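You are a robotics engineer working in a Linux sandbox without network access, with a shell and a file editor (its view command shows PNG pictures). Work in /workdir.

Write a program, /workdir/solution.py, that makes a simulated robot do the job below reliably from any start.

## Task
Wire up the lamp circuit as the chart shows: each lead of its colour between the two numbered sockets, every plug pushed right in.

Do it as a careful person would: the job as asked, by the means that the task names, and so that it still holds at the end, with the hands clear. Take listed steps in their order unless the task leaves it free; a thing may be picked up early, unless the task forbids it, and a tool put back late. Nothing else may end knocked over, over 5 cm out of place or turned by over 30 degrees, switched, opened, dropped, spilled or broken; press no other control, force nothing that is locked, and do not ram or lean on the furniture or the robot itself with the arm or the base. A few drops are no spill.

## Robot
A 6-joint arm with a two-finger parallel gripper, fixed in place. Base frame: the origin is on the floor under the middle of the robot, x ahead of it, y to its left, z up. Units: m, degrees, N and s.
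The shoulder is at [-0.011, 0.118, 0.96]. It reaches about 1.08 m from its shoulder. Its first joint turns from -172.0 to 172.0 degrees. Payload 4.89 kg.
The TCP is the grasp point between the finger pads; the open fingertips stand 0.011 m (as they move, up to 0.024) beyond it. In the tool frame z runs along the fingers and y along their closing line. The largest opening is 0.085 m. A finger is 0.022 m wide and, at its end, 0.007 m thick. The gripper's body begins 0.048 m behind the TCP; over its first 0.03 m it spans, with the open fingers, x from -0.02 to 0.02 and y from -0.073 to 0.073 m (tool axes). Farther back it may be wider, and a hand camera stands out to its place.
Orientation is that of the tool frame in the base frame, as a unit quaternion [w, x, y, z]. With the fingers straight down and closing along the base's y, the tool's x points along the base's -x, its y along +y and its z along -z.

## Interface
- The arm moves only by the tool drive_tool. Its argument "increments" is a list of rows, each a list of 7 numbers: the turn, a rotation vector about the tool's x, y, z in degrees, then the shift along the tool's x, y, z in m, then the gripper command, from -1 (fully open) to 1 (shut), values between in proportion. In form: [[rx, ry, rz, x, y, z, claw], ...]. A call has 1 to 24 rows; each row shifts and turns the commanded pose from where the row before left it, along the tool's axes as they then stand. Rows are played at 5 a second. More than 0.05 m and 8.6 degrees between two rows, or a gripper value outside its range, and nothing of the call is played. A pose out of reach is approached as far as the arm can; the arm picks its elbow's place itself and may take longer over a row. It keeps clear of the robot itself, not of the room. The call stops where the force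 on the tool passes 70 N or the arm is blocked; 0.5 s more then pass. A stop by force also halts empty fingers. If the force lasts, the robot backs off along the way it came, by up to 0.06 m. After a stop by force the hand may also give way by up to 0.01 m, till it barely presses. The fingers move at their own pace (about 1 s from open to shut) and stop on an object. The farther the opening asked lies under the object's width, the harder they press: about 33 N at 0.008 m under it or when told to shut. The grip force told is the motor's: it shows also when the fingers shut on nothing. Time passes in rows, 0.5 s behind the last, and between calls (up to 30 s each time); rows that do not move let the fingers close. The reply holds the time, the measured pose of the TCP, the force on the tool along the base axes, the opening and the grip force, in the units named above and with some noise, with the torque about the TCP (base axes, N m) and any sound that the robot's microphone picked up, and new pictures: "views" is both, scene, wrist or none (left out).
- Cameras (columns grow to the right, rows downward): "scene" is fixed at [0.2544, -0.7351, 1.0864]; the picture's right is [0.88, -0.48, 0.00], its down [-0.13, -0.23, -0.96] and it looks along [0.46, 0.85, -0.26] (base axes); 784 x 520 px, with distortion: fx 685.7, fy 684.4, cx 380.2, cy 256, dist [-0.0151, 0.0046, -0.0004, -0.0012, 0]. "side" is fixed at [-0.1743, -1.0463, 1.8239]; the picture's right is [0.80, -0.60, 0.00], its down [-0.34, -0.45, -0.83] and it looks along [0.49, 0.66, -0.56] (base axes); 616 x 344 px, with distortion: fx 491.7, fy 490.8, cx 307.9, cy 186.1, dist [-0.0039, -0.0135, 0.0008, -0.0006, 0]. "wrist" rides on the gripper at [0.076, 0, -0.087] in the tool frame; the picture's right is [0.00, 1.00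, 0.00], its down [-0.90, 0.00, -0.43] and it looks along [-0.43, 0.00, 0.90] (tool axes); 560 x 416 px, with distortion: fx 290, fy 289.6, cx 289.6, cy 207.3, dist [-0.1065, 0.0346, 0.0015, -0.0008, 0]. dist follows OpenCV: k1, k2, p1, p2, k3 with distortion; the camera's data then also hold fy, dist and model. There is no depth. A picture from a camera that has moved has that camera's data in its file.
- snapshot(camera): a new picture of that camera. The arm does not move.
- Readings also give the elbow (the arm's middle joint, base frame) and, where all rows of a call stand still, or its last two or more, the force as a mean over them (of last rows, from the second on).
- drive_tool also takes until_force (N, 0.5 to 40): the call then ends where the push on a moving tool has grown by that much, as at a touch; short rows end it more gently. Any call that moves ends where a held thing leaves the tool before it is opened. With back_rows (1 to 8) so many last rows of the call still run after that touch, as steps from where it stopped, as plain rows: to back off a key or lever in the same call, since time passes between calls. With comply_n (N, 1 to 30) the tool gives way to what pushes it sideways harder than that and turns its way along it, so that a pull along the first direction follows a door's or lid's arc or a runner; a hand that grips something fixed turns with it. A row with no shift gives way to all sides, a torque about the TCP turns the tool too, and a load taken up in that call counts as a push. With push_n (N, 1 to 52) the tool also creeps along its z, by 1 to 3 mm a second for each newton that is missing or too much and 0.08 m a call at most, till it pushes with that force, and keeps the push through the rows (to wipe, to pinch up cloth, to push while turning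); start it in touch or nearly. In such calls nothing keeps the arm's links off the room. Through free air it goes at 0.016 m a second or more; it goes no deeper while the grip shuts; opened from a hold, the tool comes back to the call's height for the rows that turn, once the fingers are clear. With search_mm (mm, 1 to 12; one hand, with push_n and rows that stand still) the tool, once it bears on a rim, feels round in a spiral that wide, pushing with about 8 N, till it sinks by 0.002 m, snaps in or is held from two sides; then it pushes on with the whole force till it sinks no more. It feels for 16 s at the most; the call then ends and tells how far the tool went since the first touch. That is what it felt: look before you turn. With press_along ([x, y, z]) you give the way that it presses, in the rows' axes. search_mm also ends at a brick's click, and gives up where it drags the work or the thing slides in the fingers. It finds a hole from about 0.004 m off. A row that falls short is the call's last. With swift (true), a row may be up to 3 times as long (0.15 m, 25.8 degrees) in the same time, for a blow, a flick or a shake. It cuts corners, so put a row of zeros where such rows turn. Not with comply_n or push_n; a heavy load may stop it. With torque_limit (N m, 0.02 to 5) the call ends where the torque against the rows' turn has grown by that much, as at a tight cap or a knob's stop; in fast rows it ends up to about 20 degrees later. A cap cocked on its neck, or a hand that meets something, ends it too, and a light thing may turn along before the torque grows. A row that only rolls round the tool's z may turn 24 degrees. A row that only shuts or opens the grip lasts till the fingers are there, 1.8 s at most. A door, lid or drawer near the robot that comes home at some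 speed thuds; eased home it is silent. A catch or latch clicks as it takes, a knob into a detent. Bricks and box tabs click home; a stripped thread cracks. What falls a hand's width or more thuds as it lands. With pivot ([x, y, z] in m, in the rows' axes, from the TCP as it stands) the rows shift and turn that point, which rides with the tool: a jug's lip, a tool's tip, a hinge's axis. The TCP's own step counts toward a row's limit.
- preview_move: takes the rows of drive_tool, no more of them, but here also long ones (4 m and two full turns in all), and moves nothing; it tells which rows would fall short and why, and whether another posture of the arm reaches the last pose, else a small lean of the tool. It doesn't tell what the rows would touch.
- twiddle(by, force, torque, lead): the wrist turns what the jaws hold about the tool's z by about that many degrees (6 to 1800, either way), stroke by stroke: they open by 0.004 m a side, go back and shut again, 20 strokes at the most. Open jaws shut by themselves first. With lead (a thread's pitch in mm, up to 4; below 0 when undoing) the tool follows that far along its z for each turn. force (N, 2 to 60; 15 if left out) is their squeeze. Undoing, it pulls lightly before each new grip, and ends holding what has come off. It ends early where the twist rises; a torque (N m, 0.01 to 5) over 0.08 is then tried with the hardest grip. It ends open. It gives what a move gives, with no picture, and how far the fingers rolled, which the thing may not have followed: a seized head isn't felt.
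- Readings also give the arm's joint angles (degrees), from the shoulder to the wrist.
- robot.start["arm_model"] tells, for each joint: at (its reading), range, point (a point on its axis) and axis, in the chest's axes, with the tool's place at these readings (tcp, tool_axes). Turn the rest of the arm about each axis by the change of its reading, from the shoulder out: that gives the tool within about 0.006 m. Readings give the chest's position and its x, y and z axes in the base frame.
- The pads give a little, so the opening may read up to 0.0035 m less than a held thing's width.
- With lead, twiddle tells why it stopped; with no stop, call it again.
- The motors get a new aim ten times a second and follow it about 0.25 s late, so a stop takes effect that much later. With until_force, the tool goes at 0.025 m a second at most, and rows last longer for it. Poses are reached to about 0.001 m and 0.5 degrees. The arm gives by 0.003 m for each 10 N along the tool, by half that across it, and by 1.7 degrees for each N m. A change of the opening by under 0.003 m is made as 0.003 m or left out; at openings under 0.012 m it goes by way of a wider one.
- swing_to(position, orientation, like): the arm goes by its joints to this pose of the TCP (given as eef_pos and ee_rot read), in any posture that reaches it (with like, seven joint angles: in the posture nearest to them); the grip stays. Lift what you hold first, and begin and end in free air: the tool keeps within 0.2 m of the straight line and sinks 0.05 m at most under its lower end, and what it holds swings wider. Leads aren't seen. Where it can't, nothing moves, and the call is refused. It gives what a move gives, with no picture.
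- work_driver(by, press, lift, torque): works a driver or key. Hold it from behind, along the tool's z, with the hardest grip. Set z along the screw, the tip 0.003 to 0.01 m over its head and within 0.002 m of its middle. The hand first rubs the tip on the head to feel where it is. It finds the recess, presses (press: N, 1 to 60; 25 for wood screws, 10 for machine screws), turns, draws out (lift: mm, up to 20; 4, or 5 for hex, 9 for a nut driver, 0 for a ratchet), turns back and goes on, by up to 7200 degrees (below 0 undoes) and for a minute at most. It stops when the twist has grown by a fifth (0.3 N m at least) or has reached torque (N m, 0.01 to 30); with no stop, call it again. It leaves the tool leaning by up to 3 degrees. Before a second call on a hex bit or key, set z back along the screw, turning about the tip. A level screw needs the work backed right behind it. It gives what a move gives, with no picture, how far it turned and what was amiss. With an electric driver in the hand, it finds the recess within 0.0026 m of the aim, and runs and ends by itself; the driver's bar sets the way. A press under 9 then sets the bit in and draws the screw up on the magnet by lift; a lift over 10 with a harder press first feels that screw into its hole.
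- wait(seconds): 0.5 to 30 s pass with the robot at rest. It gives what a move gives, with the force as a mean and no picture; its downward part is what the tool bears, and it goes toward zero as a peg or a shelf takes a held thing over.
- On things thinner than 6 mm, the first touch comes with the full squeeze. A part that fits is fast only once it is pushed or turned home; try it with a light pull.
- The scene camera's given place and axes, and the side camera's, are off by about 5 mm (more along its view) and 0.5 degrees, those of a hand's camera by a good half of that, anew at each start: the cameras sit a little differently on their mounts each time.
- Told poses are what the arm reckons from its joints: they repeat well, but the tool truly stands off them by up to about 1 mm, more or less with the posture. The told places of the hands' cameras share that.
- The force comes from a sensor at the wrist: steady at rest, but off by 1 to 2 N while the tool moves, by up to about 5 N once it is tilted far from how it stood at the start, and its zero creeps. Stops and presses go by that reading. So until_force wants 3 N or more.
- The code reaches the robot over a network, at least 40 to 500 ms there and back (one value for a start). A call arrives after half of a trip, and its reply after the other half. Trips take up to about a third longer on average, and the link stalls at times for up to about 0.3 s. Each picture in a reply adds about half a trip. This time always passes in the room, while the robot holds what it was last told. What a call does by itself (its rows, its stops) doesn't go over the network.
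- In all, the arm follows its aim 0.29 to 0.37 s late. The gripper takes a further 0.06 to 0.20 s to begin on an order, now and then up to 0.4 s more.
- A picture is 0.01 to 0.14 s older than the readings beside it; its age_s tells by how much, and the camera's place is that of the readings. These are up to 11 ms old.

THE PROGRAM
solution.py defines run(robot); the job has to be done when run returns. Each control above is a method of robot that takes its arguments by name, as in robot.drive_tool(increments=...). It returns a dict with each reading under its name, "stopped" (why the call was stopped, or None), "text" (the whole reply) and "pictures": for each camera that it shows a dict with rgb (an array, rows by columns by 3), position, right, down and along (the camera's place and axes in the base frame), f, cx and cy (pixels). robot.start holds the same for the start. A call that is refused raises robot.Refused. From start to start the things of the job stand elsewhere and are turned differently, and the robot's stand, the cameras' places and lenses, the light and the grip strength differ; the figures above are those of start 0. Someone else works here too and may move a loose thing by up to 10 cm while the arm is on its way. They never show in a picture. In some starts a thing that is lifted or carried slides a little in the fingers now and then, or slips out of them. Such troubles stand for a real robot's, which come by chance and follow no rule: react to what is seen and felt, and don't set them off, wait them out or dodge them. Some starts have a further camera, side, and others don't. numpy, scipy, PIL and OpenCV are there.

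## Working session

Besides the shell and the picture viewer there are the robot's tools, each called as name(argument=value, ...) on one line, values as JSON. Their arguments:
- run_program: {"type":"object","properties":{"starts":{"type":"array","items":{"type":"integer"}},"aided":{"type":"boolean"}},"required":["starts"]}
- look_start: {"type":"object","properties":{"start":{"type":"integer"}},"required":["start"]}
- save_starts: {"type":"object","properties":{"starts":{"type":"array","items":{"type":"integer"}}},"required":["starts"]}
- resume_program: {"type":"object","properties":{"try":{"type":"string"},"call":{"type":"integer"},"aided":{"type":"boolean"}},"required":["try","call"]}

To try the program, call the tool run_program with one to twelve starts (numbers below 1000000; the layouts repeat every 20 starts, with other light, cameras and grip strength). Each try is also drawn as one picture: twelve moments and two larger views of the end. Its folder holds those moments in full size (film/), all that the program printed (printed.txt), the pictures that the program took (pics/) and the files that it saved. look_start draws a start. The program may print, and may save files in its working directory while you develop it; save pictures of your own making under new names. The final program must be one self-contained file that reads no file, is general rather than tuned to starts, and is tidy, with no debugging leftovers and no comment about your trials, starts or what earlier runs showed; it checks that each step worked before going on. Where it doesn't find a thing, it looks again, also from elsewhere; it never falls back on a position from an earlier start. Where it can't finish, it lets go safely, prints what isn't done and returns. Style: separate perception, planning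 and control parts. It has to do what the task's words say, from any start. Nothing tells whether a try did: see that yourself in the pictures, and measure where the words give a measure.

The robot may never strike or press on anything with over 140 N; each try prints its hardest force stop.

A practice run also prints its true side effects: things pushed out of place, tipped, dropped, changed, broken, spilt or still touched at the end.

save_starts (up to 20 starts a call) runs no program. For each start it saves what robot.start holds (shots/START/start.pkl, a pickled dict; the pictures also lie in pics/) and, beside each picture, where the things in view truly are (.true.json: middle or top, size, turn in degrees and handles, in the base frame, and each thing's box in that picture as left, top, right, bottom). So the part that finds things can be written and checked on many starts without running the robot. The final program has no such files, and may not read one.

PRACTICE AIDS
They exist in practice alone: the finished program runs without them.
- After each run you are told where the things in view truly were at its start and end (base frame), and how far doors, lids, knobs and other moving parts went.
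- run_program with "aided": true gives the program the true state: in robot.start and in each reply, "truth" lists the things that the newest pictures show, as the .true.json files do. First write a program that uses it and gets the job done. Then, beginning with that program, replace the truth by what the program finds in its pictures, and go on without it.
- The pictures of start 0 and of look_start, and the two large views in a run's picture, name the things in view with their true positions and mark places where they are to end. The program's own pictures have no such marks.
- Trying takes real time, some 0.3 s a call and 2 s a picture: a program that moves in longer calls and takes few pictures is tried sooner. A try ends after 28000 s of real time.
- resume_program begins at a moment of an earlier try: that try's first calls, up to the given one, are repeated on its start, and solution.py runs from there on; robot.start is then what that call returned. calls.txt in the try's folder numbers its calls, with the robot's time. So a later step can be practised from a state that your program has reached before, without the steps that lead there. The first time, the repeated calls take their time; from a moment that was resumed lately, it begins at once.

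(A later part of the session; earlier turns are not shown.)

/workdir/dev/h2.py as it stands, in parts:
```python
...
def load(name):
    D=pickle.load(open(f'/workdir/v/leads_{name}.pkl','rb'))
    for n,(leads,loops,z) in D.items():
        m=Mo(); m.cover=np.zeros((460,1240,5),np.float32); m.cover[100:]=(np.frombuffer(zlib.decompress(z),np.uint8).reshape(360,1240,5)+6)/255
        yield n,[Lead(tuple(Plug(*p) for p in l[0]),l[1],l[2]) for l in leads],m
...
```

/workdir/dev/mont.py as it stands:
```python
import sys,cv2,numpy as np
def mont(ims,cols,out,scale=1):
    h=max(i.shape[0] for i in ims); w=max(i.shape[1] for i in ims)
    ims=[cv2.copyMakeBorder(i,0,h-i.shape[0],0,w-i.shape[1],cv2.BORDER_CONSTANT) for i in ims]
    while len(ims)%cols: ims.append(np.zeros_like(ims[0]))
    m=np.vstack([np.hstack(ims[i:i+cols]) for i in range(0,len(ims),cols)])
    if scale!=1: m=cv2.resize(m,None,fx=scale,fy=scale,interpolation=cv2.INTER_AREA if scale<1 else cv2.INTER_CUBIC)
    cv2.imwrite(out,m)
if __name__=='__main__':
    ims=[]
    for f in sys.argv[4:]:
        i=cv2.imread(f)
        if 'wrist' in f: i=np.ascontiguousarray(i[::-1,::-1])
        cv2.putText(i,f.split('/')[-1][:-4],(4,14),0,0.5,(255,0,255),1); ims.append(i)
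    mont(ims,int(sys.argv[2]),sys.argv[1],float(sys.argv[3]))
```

```bash
cd /workdir; python3 dev/brief.py -b 017_start79 017_start77 017_start76 017_start64 017_start70 017_start72 017_start74 | cut -c1-260
```

```text
## 017_start79
18 yel(-144,-178,-20)>8 ASIDE black [-57. -45.] CLEAR s0 r0.0 b0 to(-115,-30)
38 yel(-144,-178,-20)>8 ASIDE black [-57. -89.] CLEAR s0 r0.0 b0 to(-165,-130)
244 gre(-78,213,13)>13 r0.0 HAUL [-150. -200.] in18/19N
378 red(-115,26,-88)>1 z6p3 HOOK -120 CLEAR s-133 r0.0 b-60 w2.7 to(-140,90)
405 red(-140,98,2)>1 r1.6 CLEAR s-78 r0.0 b0 w2.7 to(-120,180)
426 red(-109,95,-56)>1 r23.1 CLEAR s-35 r0.0 b0 w6.1 to(-115,140)
510 bla(-108,-27,2)>4 HOOK -114 CLEAR s-123 r0.0 b-60 w2.7 to(-125,70)
537 bla(-204,-134,-73)>7 r29.5 b-46 CLEAR s-58 r0.0 b-82 w2.0 to(-120,-35)
## 017_start77
18 bla(-80,-71,-6)>4 ASIDE yellow [-85. -31.] CLEAR s0 r0.0 b0 to(-115,-35)
38 bla(-81,-71,-6)>4 ASIDE yellow [-73. 11.] CLEAR s0 r0.0 b0 to(-115,30)
246 gre(-88,214,10)>13 r0.0 HAUL [-130. -165.] in18/24N
349 red(-94,346,28)>2 r0.0 in18/22N CAUGHT [-22.9 295.1 279.4] [ 0.5 -0.8 0.1]
392 red(-113,113,-17)>1 HOOK -65 CLEAR s-83 r0.0 b-60 w3.0 to(-125,180)
450 red(-130,208,41)>1 HOOK -136 CLEAR s-148 r0.0 b-60 w2.2 to(-125,325)
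486 red(-130,208,40)>1 HOOK -159 CLEAR s-173 r0.0 b-60 TAKE[0.4, -0.2, 3.4]
506 red(-130,208,42)>1 HOOK -159 CLEAR s-188 r0.0 b-60 TAKE[1.1, -0.2, 3.8]
526 red(-129,209,42)>1 r0.0 b-30 TAKE[1.1, 0.5, 9.4]
542 red(-132,208,68)>1 r0.0 b-34 in18/22N CAUGHT [-22.4 342. 205.4] [ 0. -0.2 0. ]
## 017_start76
79 gre(-60,179,-6)>13 ASIDE black [ -60. -150.] CLEAR s0 r0.0 b-18 to(-125,-125)
101 gre(-60,179,-6)>13 r0.0 HAUL [-130. -170.] in17/18N
139 gre(-158,-144,19)>10 r41.2 b-34 CLEAR s-133 r0.0 b-86 w2.0 to(-120,-170) CAUGHT [-250.9 -168.5 177.5] [ 3.1 -1.2 -1.5]
170 gre(-213,-166,50)>10 z7p-4 r2.8 b24 CLEAR s8 r0.2 b24
349 bla(-63,-106,-6)>4 ASIDE yellow [-52. -29.] CLEAR s0 r0.0 b0 to(-115,-35)
369 bla(-67,-106,-8)>4 ASIDE yellow [-59. 14.] CLEAR s0 r0.0 b0 to(-115,55)
389 bla(-66,-106,-10)>4 r4.0 CLEAR s31 r0.0 b0 w4.0 to(-115,-80)
409 bla(-112,-81,-8)>4 r0.3 HAUL [-130. 5.] in18/15N
576 yel(-203,-55,137)>11 z9p-4 HOOK -91 CLEAR s-123 r0.0 b-86 w1.6
600 yel(-204,-52,140)>11 HOOK -108 CLEAR s-138 r0.0 b-86 w2.0 CAUGHT [ -55.9 -121.3 48.2] [0.6 1. 0.8]
636 yel(-204,-47,142)>11 HOOK -114 CLEAR s-158 r0.0 b-60 w1.6 CAUGHT [ -56.8 -119.8 41.1] [-3. 1.3 0.5]
672 yel(-204,-47,144)>11 rNone CLEAR s0 r0.2 b24
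692 yel(-223,-34,144)>11 rNone CLEAR s0 r0.0 b0 to(-225,-65)
## 017_start64
18 bla(-83,-96,-17)>4 ASIDE yellow [-49. 1.] CLEAR s0 r0.0 b0 to(-115,30)
38 bla(-83,-96,-17)>4 r0.0 HAUL [-130. -5.] in18/12N
74 bla(-156,-8,-38)>7 r0.0 b-26 SIGHT[0.8, 0.4, 2.2, -0.0, 1.0, 1.0] in18/15N
107 yel(-89,-198,13)>8 ASIDE yellow [-53. -44.] CLEAR s-20 r0.0 b0 to(-115,-30)
189 blu(-68,-205,-19)>12 z8p-7 r19.7 CLEAR s-183 r0.0 b-82 w2.9 to(-120,-230)
248 blu(-188,-223,165)>12 rNone CLEAR s0 r0.0 b0 to(-190,-255)
268 blu(-189,-250,146)>12 rNone CLEAR s0 r0.0 b0 to(-190,-220)
288 blu(-176,-227,130)>12 rNone CLEAR s0 r0.0 b0 to(-200,-245)
308 gre(-72,226,-30)>13 ASIDE blue [-188. -243.] CLEAR s0 r0.0 b0 to(-155,-225)
328 gre(-72,226,-30)>13 r0.0 HAUL [-125. -140.] in18/17N
367 gre(-151,-146,43)>10 z4p6 ag0.68 r0.2 b36 SIGHT[-0.3, 0.0, 3.4, 0.1, -5.1, 1.0] in18/24N
467 red(-88,114,15)>1 HOOK -134 CLEAR s-143 r0.0 b-60 w2.9 to(-120,190)
494 red(-180,54,-62)>5 z10p12 rNone CLEAR s-83 r0.0 b-86 w2.9 to(-120,105)
653 blu(-152,-219,107)>12 r23.4 b-58 CLEAR s-31 r0.0 b-58 w7.3 to(-135,-255)
675 blu(-141,-237,92)>12 r0.0 b-34 FRONT[-0.1, 1.0] in18/13N
## 017_start70
18 gre(-165,198,-47)>13 ASIDE yellow [-122. -193.] CLEAR s0 r0.0 b0 to(-170,-150)
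38 gre(-165,198,-47)>13 r0.4 b-34 HAUL [-120. -185.] in18/18N
141 red(-113,333,77)>2 r0.0 in18/14N CAUGHT [-19.1 291.4 278.4] [-0.1 -0.3 0.6]
179 red(-68,148,-18)>1 r0.0 in18/16N CAUGHT [-21.7 344.2 205.5] [-0.1 -0.6 0. ]
249 bla(-73,-69,4)>4 ASIDE yellow [-142. -9.] CLEAR s0 r0.0 b0 to(-160,-35)
269 bla(-73,-69,4)>4 ASIDE yellow [-152. 33.] CLEAR s0 r0.0 b0 to(-145,65)
## 017_start72
18 gre(-90,199,0)>13 ASIDE yellow [ -81. -191.] CLEAR s0 r0.0 b0 to(-115,-195)
38 gre(-90,199,0)>13 ASIDE yellow [-111. -194.] CLEAR s0 r0.0 b0 to(-135,-45)
58 gre(-90,200,2)>13 r0.0 HAUL [-125. -180.] in18/19N
258 bla(-101,-91,8)>4 ASIDE yellow [-141. 15.] CLEAR s0 r0.0 b0 to(-200,-20)
278 bla(-101,-91,8)>4 r0.0 HAUL [-125. 5.] in18/13N
315 bla(-154,-15,-45)>7 z10p-11 r35.2 b-46 CLEAR s16 r0.6 b56
471 yel(-103,104,-49)>6 r12.2 b44 CLEAR s20 r0.2 b44
491 yel(-66,93,-28)>6 r28.5 CLEAR s-88 r0.2 b-82 w4.1
515 yel(-58,101,-12)>6 z7p-3 r30.7 b-50 CLEAR s-148 r0.0 b-86 w2.4 CAUGHT [-191.9 12.3 94.4] [ 4.9 1.4 -1.1]
551 yel(-111,133,42)>6 z11p2 r114.6 b-58 CLEAR s-113 r1.1 b-86 w2.4 CAUGHT [-192.4 12.8 91.7] [ 4.7 2.7 -1.3]
651 yel(-143,104,40)>6 r10.6 b-30 CLEAR s-88 r0.0 b-86 w3.1
671 yel(-145,98,40)>6 r15.1 b-30 CLEAR s-128 r0.0 b-86 w2.4 to(-120,55)
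694 yel(-192,36,10)>6 z9p-7 r70.2 b-58 CLEAR s-35 r0.0 b-62 w6.1 to(-245,45)
## 017_start74
18 gre(-100,201,-4)>13 z8p0 r0.0 HAUL [-115. -160.] in17/11N
55 gre(-141,-139,22)>10 r23.2 CLEAR s20 r0.0 b0 to(-115,-160)
106 red(-169,304,22)>3 r1.9 b-22 CLEAR s-43 r0.0 b-22 w2.7 to(-175,255)
254 bla(-176,-85,6)>4 ASIDE yellow [-122. -4.] CLEAR s0 r0.0 b0 to(-115,50)
274 bla(-177,-85,6)>4 r0.0 HAUL [-130. 0.] SIGHT[0.3, 1.1, 2.5, 0.4, 2.6, 1.0] FRONT[0.1, 1.0] in18/19N
411 yel(-90,-218,-56)>8 HOOK -69 CLEAR s-83 r0.0 b-60 w2.3 to(-120,-140)
472 yel(-151,-235,-80)>11 r0.0 FRONT[-0.3, 1.3] in17/15N
```

```bash
cd /workdir; python3 dev/brief.py 017_start75 | cut -c1-220; cat dev/ov.py dev/ends.py
```

```text
## 017_start75
18 gre(-121,206,-22)>13 r0.0 HAUL [-115. -145.] FAILED [-88.3 27.4 498.2] 0.0124 [-0.1 -0.3 -0.6] None
44 gre(-189,60,-78)>13 r0.0 HAUL [-115. -145.] FAILED [-91. -37.3 501.3] 0.0124 [ 0. -0.1 -0.2] None
69 red(-144,307,-13)>3 z8p-0 r0.0 in17/16N
99 red(-130,353,20)>2 r0.0 in18/18N CAUGHT [-21.1 289.7 283.1] [ 0.1 -0.4 -0.4]
134 red(-97,161,-8)>1 r0.0 in18/23N CAUGHT [-20.3 340.1 222.8] [ 0.2 -0.1 -0.3]
170 red(-104,120,-36)>5 r0.0 in18/15N
201 gre(-184,-7,-22)>13 r0.4 b-30 HAUL [-115. -145.] FAILED [-91.7 -65.8 498.8] 0.0124 [-0.2 -0.5 -0.2] None
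232 bla(-160,-108,-24)>4 ASIDE yellow [-102. -10.] CLEAR s0 r0.0 b0 to(-115,-50)
252 bla(-161,-108,-20)>4 ASIDE yellow [-114. 33.] CLEAR s0 r0.0 b0 to(-115,65)
272 bla(-160,-109,-20)>4 r2.0 b24 CLEAR s31 r0.2 b24 w4.0
292 bla(-138,-117,-18)>4 r0.1 HAUL [-130. -5.] FAILED [-89.9 -45.3 499. ] 0.0124 [ 0.2 -1. -0.1] None
321 gre(-178,-57,-24)>13 z12p5 ag0.59 r50.9 b48 POSTPONE at[-278.6 -34.4 24.3] yaw-7 o13 s-108 r9.7 b-86
335 gre(-170,-24,-22)>10 z11p15 rNone CLEAR s-38 r0.0 b-42 w2.7 to(-140,10)
357 gre(-134,9,-20)>10 z12p16 rNone CLEAR s0 r0.0 b0 to(-165,5)
377 gre(-161,4,-22)>10 z11p15 rNone CLEAR s0 r0.0 b0 to(-130,5)
397 gre(-127,3,-20)>10 z11p16 rNone CLEAR s4 r0.0 b0 to(-160,5)
417 bla(-158,-44,-2)>4 ASIDE green [-159. 2.] z12p16 CLEAR s0 r0.0 b0 to(-150,105)
437 bla(-156,-44,-6)>4 r167.5 b-46 CLEAR s-143 r0.0 b-86 w2.7 to(-115,20)
465 bla(-138,24,13)>4 r0.0 in18/19N
496 bla(-212,-112,-88)>7 z9p-9 r0.2 b36 w13.6 in19/21N
530 yel(-103,63,24)>6 ASIDE green [-190. -69.] z8p6 CLEAR s0 r0.0 b0 to(-165,-135)
550 yel(-103,63,24)>6 r0.8 in18/21N
582 yel(-80,-53,-18)>9 r0.0 in18/22N
614 yel(-57,-204,-24)>8 r0.0 in18/20N
646 yel(-81,-242,-34)>11 r0.0 in18/22N
678 blu(-60,-348,6)>12 r0.0 in18/20N
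709 blu(-56,-391,-18)>14 r0.0 in18/17N CAUGHT [ -20.4 -335.3 285.6] [ 0.8 -0.8 -0.7]
751 gre(-166,-140,-47)>13 z11p15 HOOK -58 CLEAR s-73 r0.0 b-60 w2.4 to(-115,-275)
779 gre(-233,1,75)>10 z10p13 rNone CLEAR s0 r0.0 b0 to(-215,25)
799 gre(-220,32,58)>10 z11p16 rNone CLEAR s0 r0.0 b0 to(-195,50)
819 gre(-198,57,56)>10 z12p16 rNone CLEAR s0 r0.0 b0 to(-215,30)
839 gre(-217,34,54)>10 z11p16 rNone CLEAR s12 r0.0 b0 to(-195,55)
859 gre(-126,-279,-47)>13 r0.0 HAUL [-130. -145.] FAILED [-117.4 -249.6 493.9] 0.0124 [ 0.4 -1.5 -0.4] None
893 gre(-125,-279,13)>10 z7p-9 HOOK -100 CLEAR s-108 r0.6 b-86 w2.4 to(-125,-150)
921 gre(-221,-326,40)>13 r0.0 b-26 w13.6 HAUL [-115. -145.] FAILED [-140.7 -341.8 477.2] 0.0136 [ 0.4 -1.3 -0.1] None
956 gre(-254,-364,-56)>10 z5p3 ag0.57 r0.0 w14.4 HAUL [-135. -290.] FAILED [-141.1 -360.1 468.1] 0.0144 [ 0.2 -0.7 -0.5] None
989 gre(-230,-393,-58)>10 r0.0 w13.6 HAUL [-130. -290.] FAILED [-143.3 -389.1 450.3] 0.0136 [ 0. -0.8 -0.3] None
1022 gre(-253,-383,-75)>10 r0.0 HAUL [-125. -280.] FAILED [-144.1 -379.7 455. ] 0.0124 [ 0.3 -0.9 -0.5] None
1055 gre(-152,-338,-20)>10 ag0.54 r2.9 HAUL [-130. -290.] FAILED [-131.1 -333.8 469.1] 0.0124 [ 0.4 -0.9 -0.1] None
1088 gre(-184,-293,-62)>13 r9.5 b-50 TAKE[-0.1, -0.2, 5.3]
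1104 gre(-180,-291,-52)>13 r8.1 b-46 w13.2 HAUL [-130. -150.] FAILED [-118.1 -227.7 498.9] 0.0128 [ 0.5 -0.7 0.3] None
1140 gre(-140,-187,-64)>13 z10p15 rNone CLEAR s-38 r0.0 b-58 w5.2 to(-160,-150)
1162 gre(-166,-139,22)>13 r0.2 b20 w13.6 HAUL [-135. -145.] FAILED [ -99.3 -138.7 499.9] 0.0136 [ 0.5 -1. 0.4] None
1199 gre(-152,-162,-128)>13 z4p-6 ag0.61 HOOK -136 CLEAR s-188 r0.0 b-86 w1.6 to(-115,-290)
1227 gre(-216,-288,-38)>10 z12p14 rNone CLEAR s-31 r0.0 b-54 w7.2 to(-215,-220)
1249 gre(-213,-224,-28)>10 r0.0 w14.4 HAUL [-140. -375.] FAILED [-123.3 -239.2 501. ] 0.0144 [ 0.7 -0.4 0.6] None
1283 gre(-214,-221,0)>10 r0.0 w13.2 HAUL [-115. -310.] FAILED [-120.3 -237.4 499.4] 0.0132 [ 0.6 -0.5 0.6] None
1317 gre(-217,-215,0)>10 r0.0 HAUL [-135. -375.] FAILED [-122.5 -243.2 499.2] 0.0124 [ 0.7 -0.7 0. ] None
1351 gre(-178,-269,140)>13 rNone CLEAR s-4 r0.0 b-22 to(-155,-290)
1373 gre(-154,-288,70)>13 z7p-3 r0.0 w13.6 HAUL [-130. -150.] FAILED [-111.4 -246.6 487.6] 0.0136 [ 0.6 -1.4 0.2] None
1407 gre(-152,-219,-160)>13 rNone CLEAR s0 r0.0 b0 to(-185,-215)
1427 gre(-174,-309,-36)>10 z5p-1 ag0.62 r6.3 b-38 w13.6 HAUL [-130. -290.] FAILED [-127.7 -282.2 488.2] 0.0136 [ 0.6 -1. -0.4] None
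1463 gre(-174,-306,-32)>10 z3p0 ag0.62 r5.3 b-38 w14.4 HAUL [-160. -355.] FAILED [-131.2 -281.1 495.1] 0.0144 [ 0.5 -1. 0. ] None
1499 gre(-224,-362,-50)>10 z4p-0 ag0.65 r0.0 b-22 w14.4 HAUL [-125. -295.] FAILED [-137.9 -339.9 472.6] 0.0144 [ 0.9 -1.5 -0.1] None
1534 gre(-259,-358,-88)>10 r0.0 w14.4 HAUL [-115. -275.] FAILED [-140.7 -356.1 465.4] 0.0144 [ 0.3 -1.4 0.1] None
1567 gre(-169,-309,-169)>13 z10p6 rNone CLEAR s-38 r0.0 b-42 w2.7 to(-130,-290)
1589 gre(-132,-290,-49)>13 r0.0 b-22 HAUL [-130. -160.] FAILED [-127.7 -260.5 498.5] 0.0124 [ 0.2 -1.5 0.1] None
1625 gre(-170,-217,-169)>13 rNone CLEAR s-148 r0.0 b0 w2.7 to(-135,-370)
1646 gre(-180,-380,84)>13 r0.0 HAUL [-130. -160.] FAILED [-135.7 -383. 443.3] 0.0124 [ 0.3 -1.6 -0.8] None
1679 gre(-182,-375,-15)>10 z12p-1 r0.0 HAUL [-130. -285.] FAILED [-137.1 -376.1 449.7] 0.0124 [ 0.2 -1.7 -0.2] None
1712 gre(-241,-386,-58)>10 r0.0 HAUL [-130. -290.] FAILED [-143.1 -382.9 455.9] 0.0124 [ 0.2 -1.4 -0.2] None
1745 gre(-249,-329,-84)>10 r0.0 HAUL [-125. -285.] FAILED [-134.8 -323.3 481.2] 0.0124 [ 0.1 -1.5 0.2] None
1779 gre(-201,-384,-38)>10 r0.0 HAUL [-115. -265.] FAILED [-139. -382. 451.6] 0.0124 [ 0.4 -1.6 0.2] None
1812 gre(-173,-342,-174)>13 rNone CLEAR s-103 r0.0 b-86 w0.0
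1829 gre(-181,-338,-172)>13 z4p3 ag0.63 rNone CLEAR s-118 r0.0 b-86 TAKE[0.8, 0.4, 3.7]
1845 gre(-183,-337,-168)>13 ag0.66 rNone CLEAR s-98 r0.1 b-86 TAKE[0.4, -0.1, 3.8]
1861 gre(-187,-335,-168)>13 z8p-2 ag0.63 rNone CLEAR s-133 r0.0 b-86 TAKE[0.4, -0.6, 3.4]
1877 gre(-237,-380,-68)>10 r0.0 HAUL [-130. -285.] FAILED [-142.2 -375.5 456.9] 0.0124 [ 0.8 -2. 0.1] None
1910 gre(-164,-376,-15)>10 z12p-8 r0.2 b28 HAUL [-130. -285.] FAILED [-132.5 -379.2 442. ] 0.0128 [ 0.3 -1.8 0.4] None
1945 gre(-133,-384,-13)>10 z8p-4 r0.2 b20 w13.2 HAUL [-145. -270.] FAILED [-128.7 -387.9 430.2] 0.0132 [ 0.6 -1.9 0.1] None
import sys,glob,cv2,numpy as np
sys.path.insert(0,'/workdir/dev')
from mont import mont
# usage: run lo hi y_hi y_lo cols scale
run,lo,hi=sys.argv[1],int(sys.argv[2]),int(sys.argv[3])
yh,yl=(float(sys.argv[4]),float(sys.argv[5])) if len(sys.argv)>5 else (470,-500)
ims=[]
for f in sorted(glob.glob(f'/workdir/runs/{run}/ov_*.jpg')):
    n=int(f[-8:-4])
    if lo<=n<=hi:
        i=cv2.imread(f)[:400,max(int(470-yh),0):int(470-yl)].copy(); cv2.putText(i,str(n),(4,392),0,0.8,(255,255,255),2); ims.append(i)
mont(ims,int(sys.argv[6]) if len(sys.argv)>6 else 2,'/workdir/v/a.png',float(sys.argv[7]) if len(sys.argv)>7 else 0.7)
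import sys,glob,cv2,numpy as np
sys.path.insert(0,'dev')
from mont import mont
ims=[]
for r in sys.argv[1:]:
    fs=sorted(glob.glob(f'runs/{r}/pics/*_wrist.png'),key=lambda f:int(f.split('/')[-1].split('_')[0]))[-5:]
    row=[np.ascontiguousarray(cv2.imread(f)[::-1,::-1])[150:380,100:460] for f in fs]
    row=np.hstack(row); cv2.putText(row,r,(4,14),0,0.5,(255,0,255),1); ims.append(row)
mont(ims,1,'v/a.png',0.8)
```

```bash
cd /workdir; python3 dev/ends.py 017_start79 017_start77 017_start76 017_start64 017_start70 017_start72 017_start74; sed -n 1,178p src/10_base.py
```

```text
"""Wire up the lamp circuit: seven leads, fourteen plugs, as the chart shows.

Parts: apparatus, geometry, perception, planning, control, job. Units: m, degrees, N.
"""
import itertools
import re
from collections import Counter
from dataclasses import dataclass, field, replace
from functools import cached_property

import cv2
import numpy as np
from scipy import ndimage
from scipy.optimize import least_squares
from scipy.spatial.transform import Rotation

# ======================================================================== apparatus

COLOURS = ("red", "yellow", "green", "blue", "black")
# Colours as multiples of the bench top's colour, which cancels light and colour cast.
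LEAD_RGB = np.array([[1.22, 0.33, 0.36], [1.63, 1.19, 0.40], [0.43, 0.70, 0.46],
                     [0.34, 0.50, 1.03], [0.37, 0.32, 0.38]], np.float32)

# Sockets 1 to 14 on the fronts of the boxes: ring colour and distance from socket 1.
RING_COLOURS = ("yellow", "yellow", "red", "black", "red", "black", "yellow", "yellow",
                "yellow", "yellow", "yellow", "yellow", "red", "black")
SOCKET_SPACING = np.array([0, 52, 119, 171, 238, 290, 357, 409, 472.5, 505.5, 538.5, 571.5, 635, 687]) / 1000
SOCKET_HEIGHT = 0.026
RING_RADIUS = 0.008

# The chart: each lead's colour and its two sockets.
CHART = (("red", 3, 2), ("red", 1, 5), ("yellow", 6, 9), ("yellow", 11, 8), ("black", 7, 4),
         ("green", 10, 13), ("blue", 12, 14))

# A plug along its axis, from the middle of its body.
BODY_HALF = 0.0168
BODY_RADIUS = 0.006
PIN_TIP = 0.0343
PIN_RADIUS = 0.002
SLEEVE_END = -0.028
SLEEVE_SECTIONS = ((-0.021, 0.0035), (-0.023, 0.0032), (-0.025, 0.0029))
CABLE_RADIUS = 0.0018
CABLE_LENGTH = 0.40

# The boxes and the chart seen from the side: (from this far behind the fronts, this high).
BOX_PROFILE = ((-0.003, 0.052), (0.012, 0.100), (0.075, 0.450))

# The hand.
ARM_REACH = 1.08
ARM_GIVE = np.array([0.00015, 0.00015, 0.0003])  # per newton, with the fingers down
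FULL_OPENING = 0.085
FINGER_REACH = 0.0243
FINGER_HALF_WIDTH = 0.011
FINGER_THICKNESS = 0.0075
LARGEST_YAW = 125.0

# ======================================================================== geometry

UP = np.array([0.0, 0.0, 1.0])
AHEAD = np.array([1.0, 0.0, 0.0])
FINGERS_DOWN = np.diag([-1.0, 1.0, -1.0])


def heading(yaw, pitch=0.0):
    """Unit vector of a direction."""
    yaw, pitch = np.radians([yaw, pitch])
    return np.array([np.cos(yaw) * np.cos(pitch), np.sin(yaw) * np.cos(pitch), np.sin(pitch)])


def bearing(vector):
    return float(np.degrees(np.arctan2(vector[1], vector[0])))


def wrap(angle):
    return (angle + 180.0) % 360.0 - 180.0


def attitude(yaw, pitch=0.0):
    """The turn that takes x to a direction, without roll."""
    return Rotation.from_euler("ZY", [yaw, -pitch], degrees=True).as_matrix()


def hand_axes(yaw, tilt=0.0):
    """Tool axes with the fingers down, facing along yaw, and raised forward by tilt."""
    return attitude(yaw, tilt) @ FINGERS_DOWN


def every_millimetre(line):
    """Evenly spaced points along a line with corners."""
    lengths = np.r_[0, np.cumsum(np.linalg.norm(np.diff(line, axis=0), axis=1))]
    return np.column_stack([np.interp(np.arange(0, lengths[-1] + 0.001, 0.001), lengths, v) for v in np.transpose(line)])


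def sample(image, pixels):
    """Bilinear values of an image at pixels given as (..., 2) columns and rows."""
    pixels = np.asarray(pixels, np.float32)
    flat = pixels.reshape(-1, 2)
    padded = np.resize(flat, (-(-len(flat) // 1024), 1024, 2)) if len(flat) > 1024 else flat[None]
    values = cv2.remap(image, padded, None, cv2.INTER_LINEAR, borderMode=cv2.BORDER_REPLICATE)
    return values.reshape(-1, *image.shape[2:])[:len(flat)].reshape(pixels.shape[:-1] + image.shape[2:])


class View:
    """A picture of the hand camera. mount corrects the told place: a turn and a shift."""

    def __init__(self, picture, mount=np.zeros(6)):
        self.rgb = np.asarray(picture["rgb"], np.float32)
        self.focal = np.array([picture["f"], picture.get("fy", picture["f"])], float)
        self.centre = np.array([picture["cx"], picture["cy"]], float)
        self.dist = np.array(picture.get("dist", np.zeros(5)), float)
        self.told_position = np.array(picture["position"], float)
        u, _, vt = np.linalg.svd(np.array([picture["right"], picture["down"], picture["along"]], float).T)
        self.told_axes = u @ vt
        self.set_mount(mount)

    @cached_property
    def tint(self):
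        """Median colour of the pale green bench top; where too little of it shows, an estimate."""
        pixels = cv2.blur(self.rgb, (5, 5)).reshape(-1, 3)
        r, g, b = pixels.T
        bench = (g > 1.04 * r) & (g > 1.04 * b) & (g < 1.35 * r) & (g < 1.4 * b) & (g > 70)
        if bench.sum() < 3000:
            return max(np.percentile(g, 70), 1.0) * np.array([0.88, 1.0, 0.86])
        return np.median(pixels[bench], axis=0)

    def set_mount(self, mount):
        self.axes = self.told_axes @ Rotation.from_rotvec(mount[:3]).as_matrix()
        self.position = self.told_position + self.told_axes @ mount[3:]

    def project(self, points):
        local = (np.asarray(points, float) - self.position) @ self.axes
        depth = np.maximum(local[..., 2], 1e-3)
        x, y = np.clip(local[..., 0] / depth, -2, 2), np.clip(local[..., 1] / depth, -2, 2)
        k1, k2, p1, p2, k3 = self.dist
        r2 = x * x + y * y
        gain = 1 + r2 * (k1 + r2 * (k2 + r2 * k3))
        bent = np.stack([x * gain + 2 * p1 * x * y + p2 * (r2 + 2 * x * x),
                         y * gain + p1 * (r2 + 2 * y * y) + 2 * p2 * x * y], -1)
        return bent * self.focal + self.centre

    def rays(self, pixels):
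        matrix = np.array([[self.focal[0], 0, self.centre[0]], [0, self.focal[1], self.centre[1]], [0, 0, 1]])
        flat = cv2.undistortPointsIter(np.asarray(pixels, float).reshape(-1, 1, 2), matrix, self.dist,
                                       None, None, (cv2.TERM_CRITERIA_COUNT, 20, 0)).reshape(-1, 2)
        rays = np.c_[flat, np.ones(len(flat))] @ self.axes.T
        return rays / np.linalg.norm(rays, axis=1, keepdims=True)

    def shows(self, pixels, margin=2):
        rows, columns = self.rgb.shape[:2]
        return ((pixels[..., 0] >= margin) & (pixels[..., 0] < columns - margin)
                & (pixels[..., 1] >= margin) & (pixels[..., 1] < rows - margin))


@dataclass
class Row:
    """The row of boxes. Its frame lies on the bench: x into the sockets, y to the left."""
    middle: np.ndarray
    yaw: float
    offsets: np.ndarray = field(default_factory=lambda: SOCKET_SPACING[-1] / 2 - SOCKET_SPACING)

    @property
    def axes(self):
        return np.column_stack([heading(self.yaw), heading(self.yaw + 90), UP])

    @property
    def origin(self):
        return self.middle - SOCKET_HEIGHT * UP

    def to_base(self, points):
        return self.origin + np.asarray(points, float) @ self.axes.T

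    def from_base(self, points):
        return (np.asarray(points, float) - self.origin) @ self.axes

    @property
    def sockets(self):
        return self.middle + np.outer(self.offsets, heading(self.yaw + 90))
```

View /workdir/v/a.png

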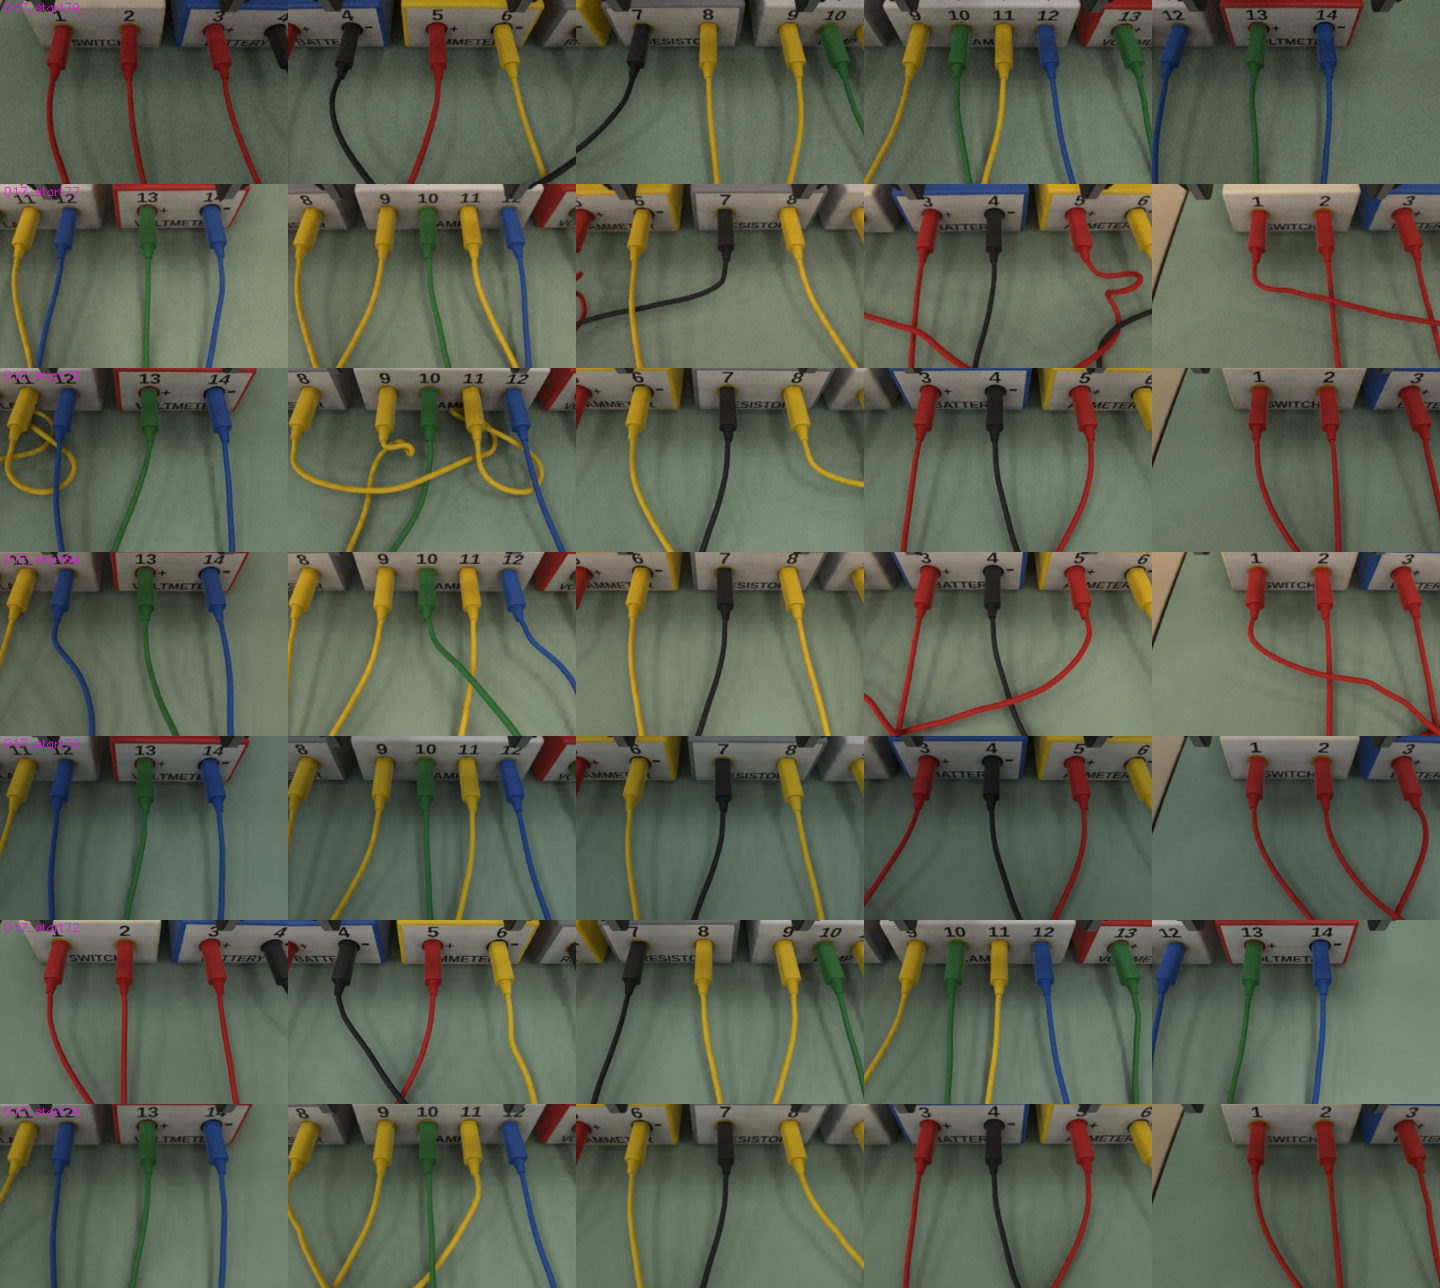

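```bash
cd /workdir; sed -n 20,30p runs/017_start75/calls.txt | cut -c1-400; python3 - <<'E'
import pickle,glob,numpy as np
s=pickle.load(open(sorted(glob.glob('shots/*/start.pkl'))[0],'rb'))
print(s['arm_model'])
st=pickle.load(open(sorted(glob.glob('runs/017_start75/state_*.pkl'))[0],'rb'))
print(st[0]['row'])
E
```

```text
20 51.4 s drive_tool
21 52.9 s drive_tool
22 54.0 s drive_tool
23 56.7 s drive_tool
24 58.0 s drive_tool
25 59.8 s drive_tool
26 61.9 s drive_tool
27 63.7 s drive_tool
28 65.7 s drive_tool
29 76.3 s drive_tool
30 85.8 s drive_tool
{'at': [30.83, 6.91, 0.0, 94.84, 101.73, 89.99, 30.84], 'range': [[-170.0, 170.0], [-95.0, 112.0], [0.0, 0.0], [2.0, 164.0], [-66.0, 273.0], [-170.0, 170.0], [-175.0, 175.0]], 'point': [[0.06, 0.0, 0.0], [-0.0107, 0.1185, 0.0], [-0.0107, 0.1185, 0.0], [0.1003, 0.0322, 0.4219], [0.4299, 0.2289, 0.3421], [0.3648, 0.338, 0.3421], [0.4506, 0.3892, 0.242]], 'axis': [[0.0, 0.0, 1.0], [-0.5125, 0.8587, 0.0], [0.0, 0.0, 0.0], [-0.5125, 0.8587, 0.0], [0.5125, -0.8587, 0.0], [-0.8587, -0.5125, 0.0003], [-0.0004, 0.0001, -1.0]], 'slides': [False, False, False, False, False, False, False], 'tcp': [0.4506, 0.3892, 0.1], 'tool_axes': [[-1.0, 0.0002, 0.0004], [0.0002, 1.0, 0.0001], [-0.0004, 0.0001, -1.0]]}
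('Row', array([0.89340303, 0.02411785, 0.76468129]), np.float64(-0.031963295125229774), array([ 0.34335302,  0.2913297 ,  0.22433975,  0.17233031,  0.10537349,
        0.05343897, -0.01360474, -0.06540994, -0.12886736, -0.16188139,
       -0.1949531 , -0.22793329, -0.29134147, -0.34316979]))
```

```bash
cd /workdir; python3 dev/brief.py 017_start77 | cut -c1-200; python3 dev/ov.py 017_start77 240 660 470 -150 3 0.75
```

```text
## 017_start77
18 bla(-80,-71,-6)>4 ASIDE yellow [-85. -31.] CLEAR s0 r0.0 b0 to(-115,-35)
38 bla(-81,-71,-6)>4 ASIDE yellow [-73. 11.] CLEAR s0 r0.0 b0 to(-115,30)
58 bla(-81,-71,-6)>4 r0.0 in18/20N
90 bla(-86,-111,-49)>7 r0.0 in18/18N
121 yel(-175,-186,34)>8 r0.0 in18/16N
152 yel(-129,-264,-12)>11 r0.0 in18/21N
184 blu(-237,-297,-58)>14 r0.0 in18/11N
215 blu(-95,-215,-36)>12 z8p-3 r0.1 in18/13N
246 gre(-88,214,10)>13 r0.0 HAUL [-130. -165.] in18/24N
285 gre(-164,-138,28)>10 ag0.69 r0.5 in17/10N
316 red(-69,295,36)>3 r0.0 in18/22N
349 red(-94,346,28)>2 r0.0 in18/22N CAUGHT [-22.9 295.1 279.4] [ 0.5 -0.8 0.1]
392 red(-113,113,-17)>1 HOOK -65 CLEAR s-83 r0.0 b-60 w3.0 to(-125,180)
419 red(-150,72,-47)>5 r0.0 in18/15N
450 red(-130,208,41)>1 HOOK -136 CLEAR s-148 r0.0 b-60 w2.2 to(-125,325)
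486 red(-130,208,40)>1 HOOK -159 CLEAR s-173 r0.0 b-60 TAKE[0.4, -0.2, 3.4]
506 red(-130,208,42)>1 HOOK -159 CLEAR s-188 r0.0 b-60 TAKE[1.1, -0.2, 3.8]
526 red(-129,209,42)>1 r0.0 b-30 TAKE[1.1, 0.5, 9.4]
542 red(-132,208,68)>1 r0.0 b-34 in18/22N CAUGHT [-22.4 342. 205.4] [ 0. -0.2 0. ]
588 yel(-111,32,-13)>6 r0.0 in17/11N
618 yel(-108,-43,-28)>9 r0.0 in18/19N
```

View /workdir/v/a.png

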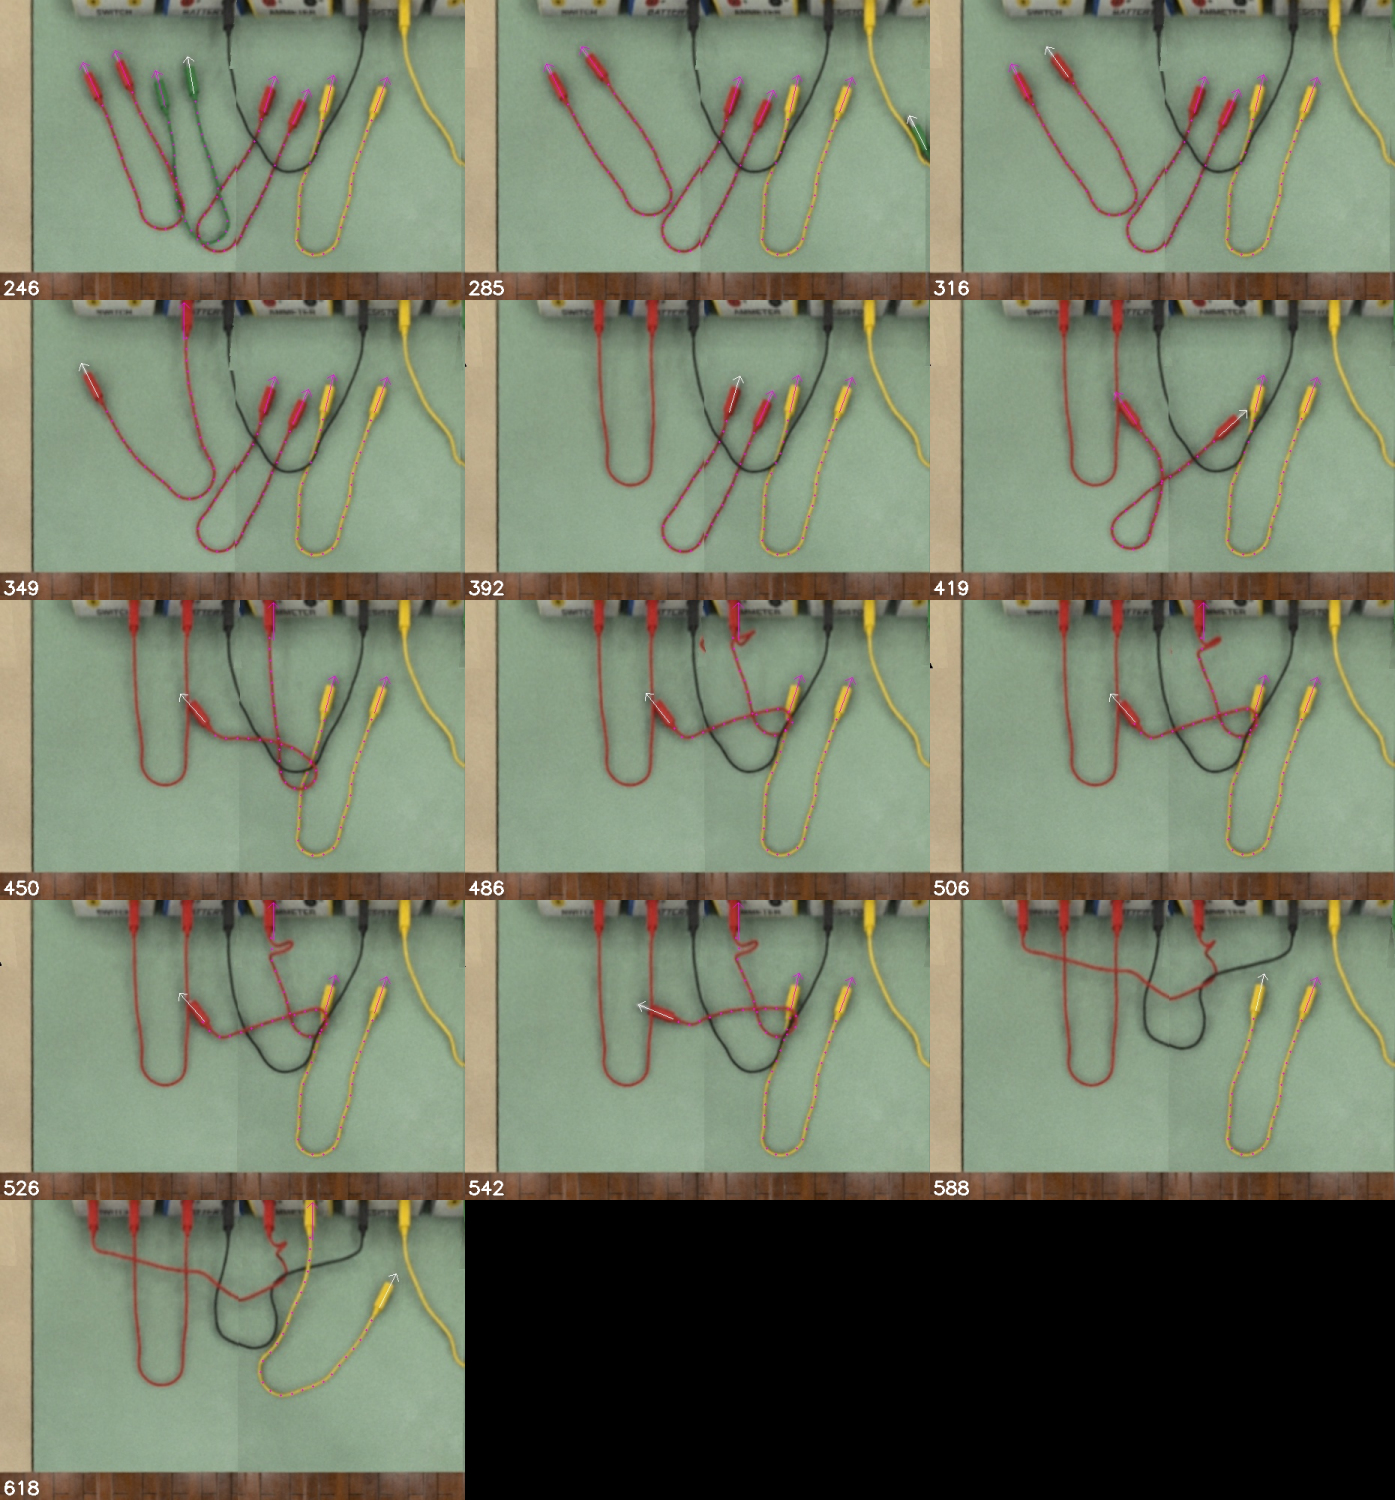

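```bash
cd /workdir; python3 dev/brief.py 017_start76 | cut -c1-200; python3 dev/ov.py 017_start76 0 760 250 -450 4 0.6
```

```text
## 017_start76
18 blu(-82,-307,-8)>14 r0.0 in17/22N
49 blu(-76,-263,-6)>12 r0.0 in18/18N
79 gre(-60,179,-6)>13 ASIDE black [ -60. -150.] CLEAR s0 r0.0 b-18 to(-125,-125)
101 gre(-60,179,-6)>13 r0.0 HAUL [-130. -170.] in17/18N
139 gre(-158,-144,19)>10 r41.2 b-34 CLEAR s-133 r0.0 b-86 w2.0 to(-120,-170) CAUGHT [-250.9 -168.5 177.5] [ 3.1 -1.2 -1.5]
170 gre(-213,-166,50)>10 z7p-4 r2.8 b24 CLEAR s8 r0.2 b24
190 gre(-198,-149,50)>10 z7p-3 r0.0 b-30 in17/19N
223 red(-118,288,8)>3 r0.0 in18/18N
254 red(-124,332,24)>2 r0.0 in18/26N
286 red(-101,102,6)>1 r0.0 in17/11N
316 red(-111,84,-60)>5 r0.0 in17/23N
349 bla(-63,-106,-6)>4 ASIDE yellow [-52. -29.] CLEAR s0 r0.0 b0 to(-115,-35)
369 bla(-67,-106,-8)>4 ASIDE yellow [-59. 14.] CLEAR s0 r0.0 b0 to(-115,55)
389 bla(-66,-106,-10)>4 r4.0 CLEAR s31 r0.0 b0 w4.0 to(-115,-80)
409 bla(-112,-81,-8)>4 r0.3 HAUL [-130. 5.] in18/15N
445 bla(-158,0,-38)>7 r0.0 in18/22N
478 yel(-113,55,8)>6 r0.0 in17/19N
510 yel(-89,-53,-17)>9 r0.0 in17/23N
543 yel(-205,-199,6)>8 r0.0 b-38 in17/17N
576 yel(-203,-55,137)>11 z9p-4 HOOK -91 CLEAR s-123 r0.0 b-86 w1.6
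600 yel(-204,-52,140)>11 HOOK -108 CLEAR s-138 r0.0 b-86 w2.0 CAUGHT [ -55.9 -121.3 48.2] [0.6 1. 0.8]
636 yel(-204,-47,142)>11 HOOK -114 CLEAR s-158 r0.0 b-60 w1.6 CAUGHT [ -56.8 -119.8 41.1] [-3. 1.3 0.5]
672 yel(-204,-47,144)>11 rNone CLEAR s0 r0.2 b24
692 yel(-223,-34,144)>11 rNone CLEAR s0 r0.0 b0 to(-225,-65)
712 yel(-228,-46,118)>11 r0.0 w13.6 in18/16N
```

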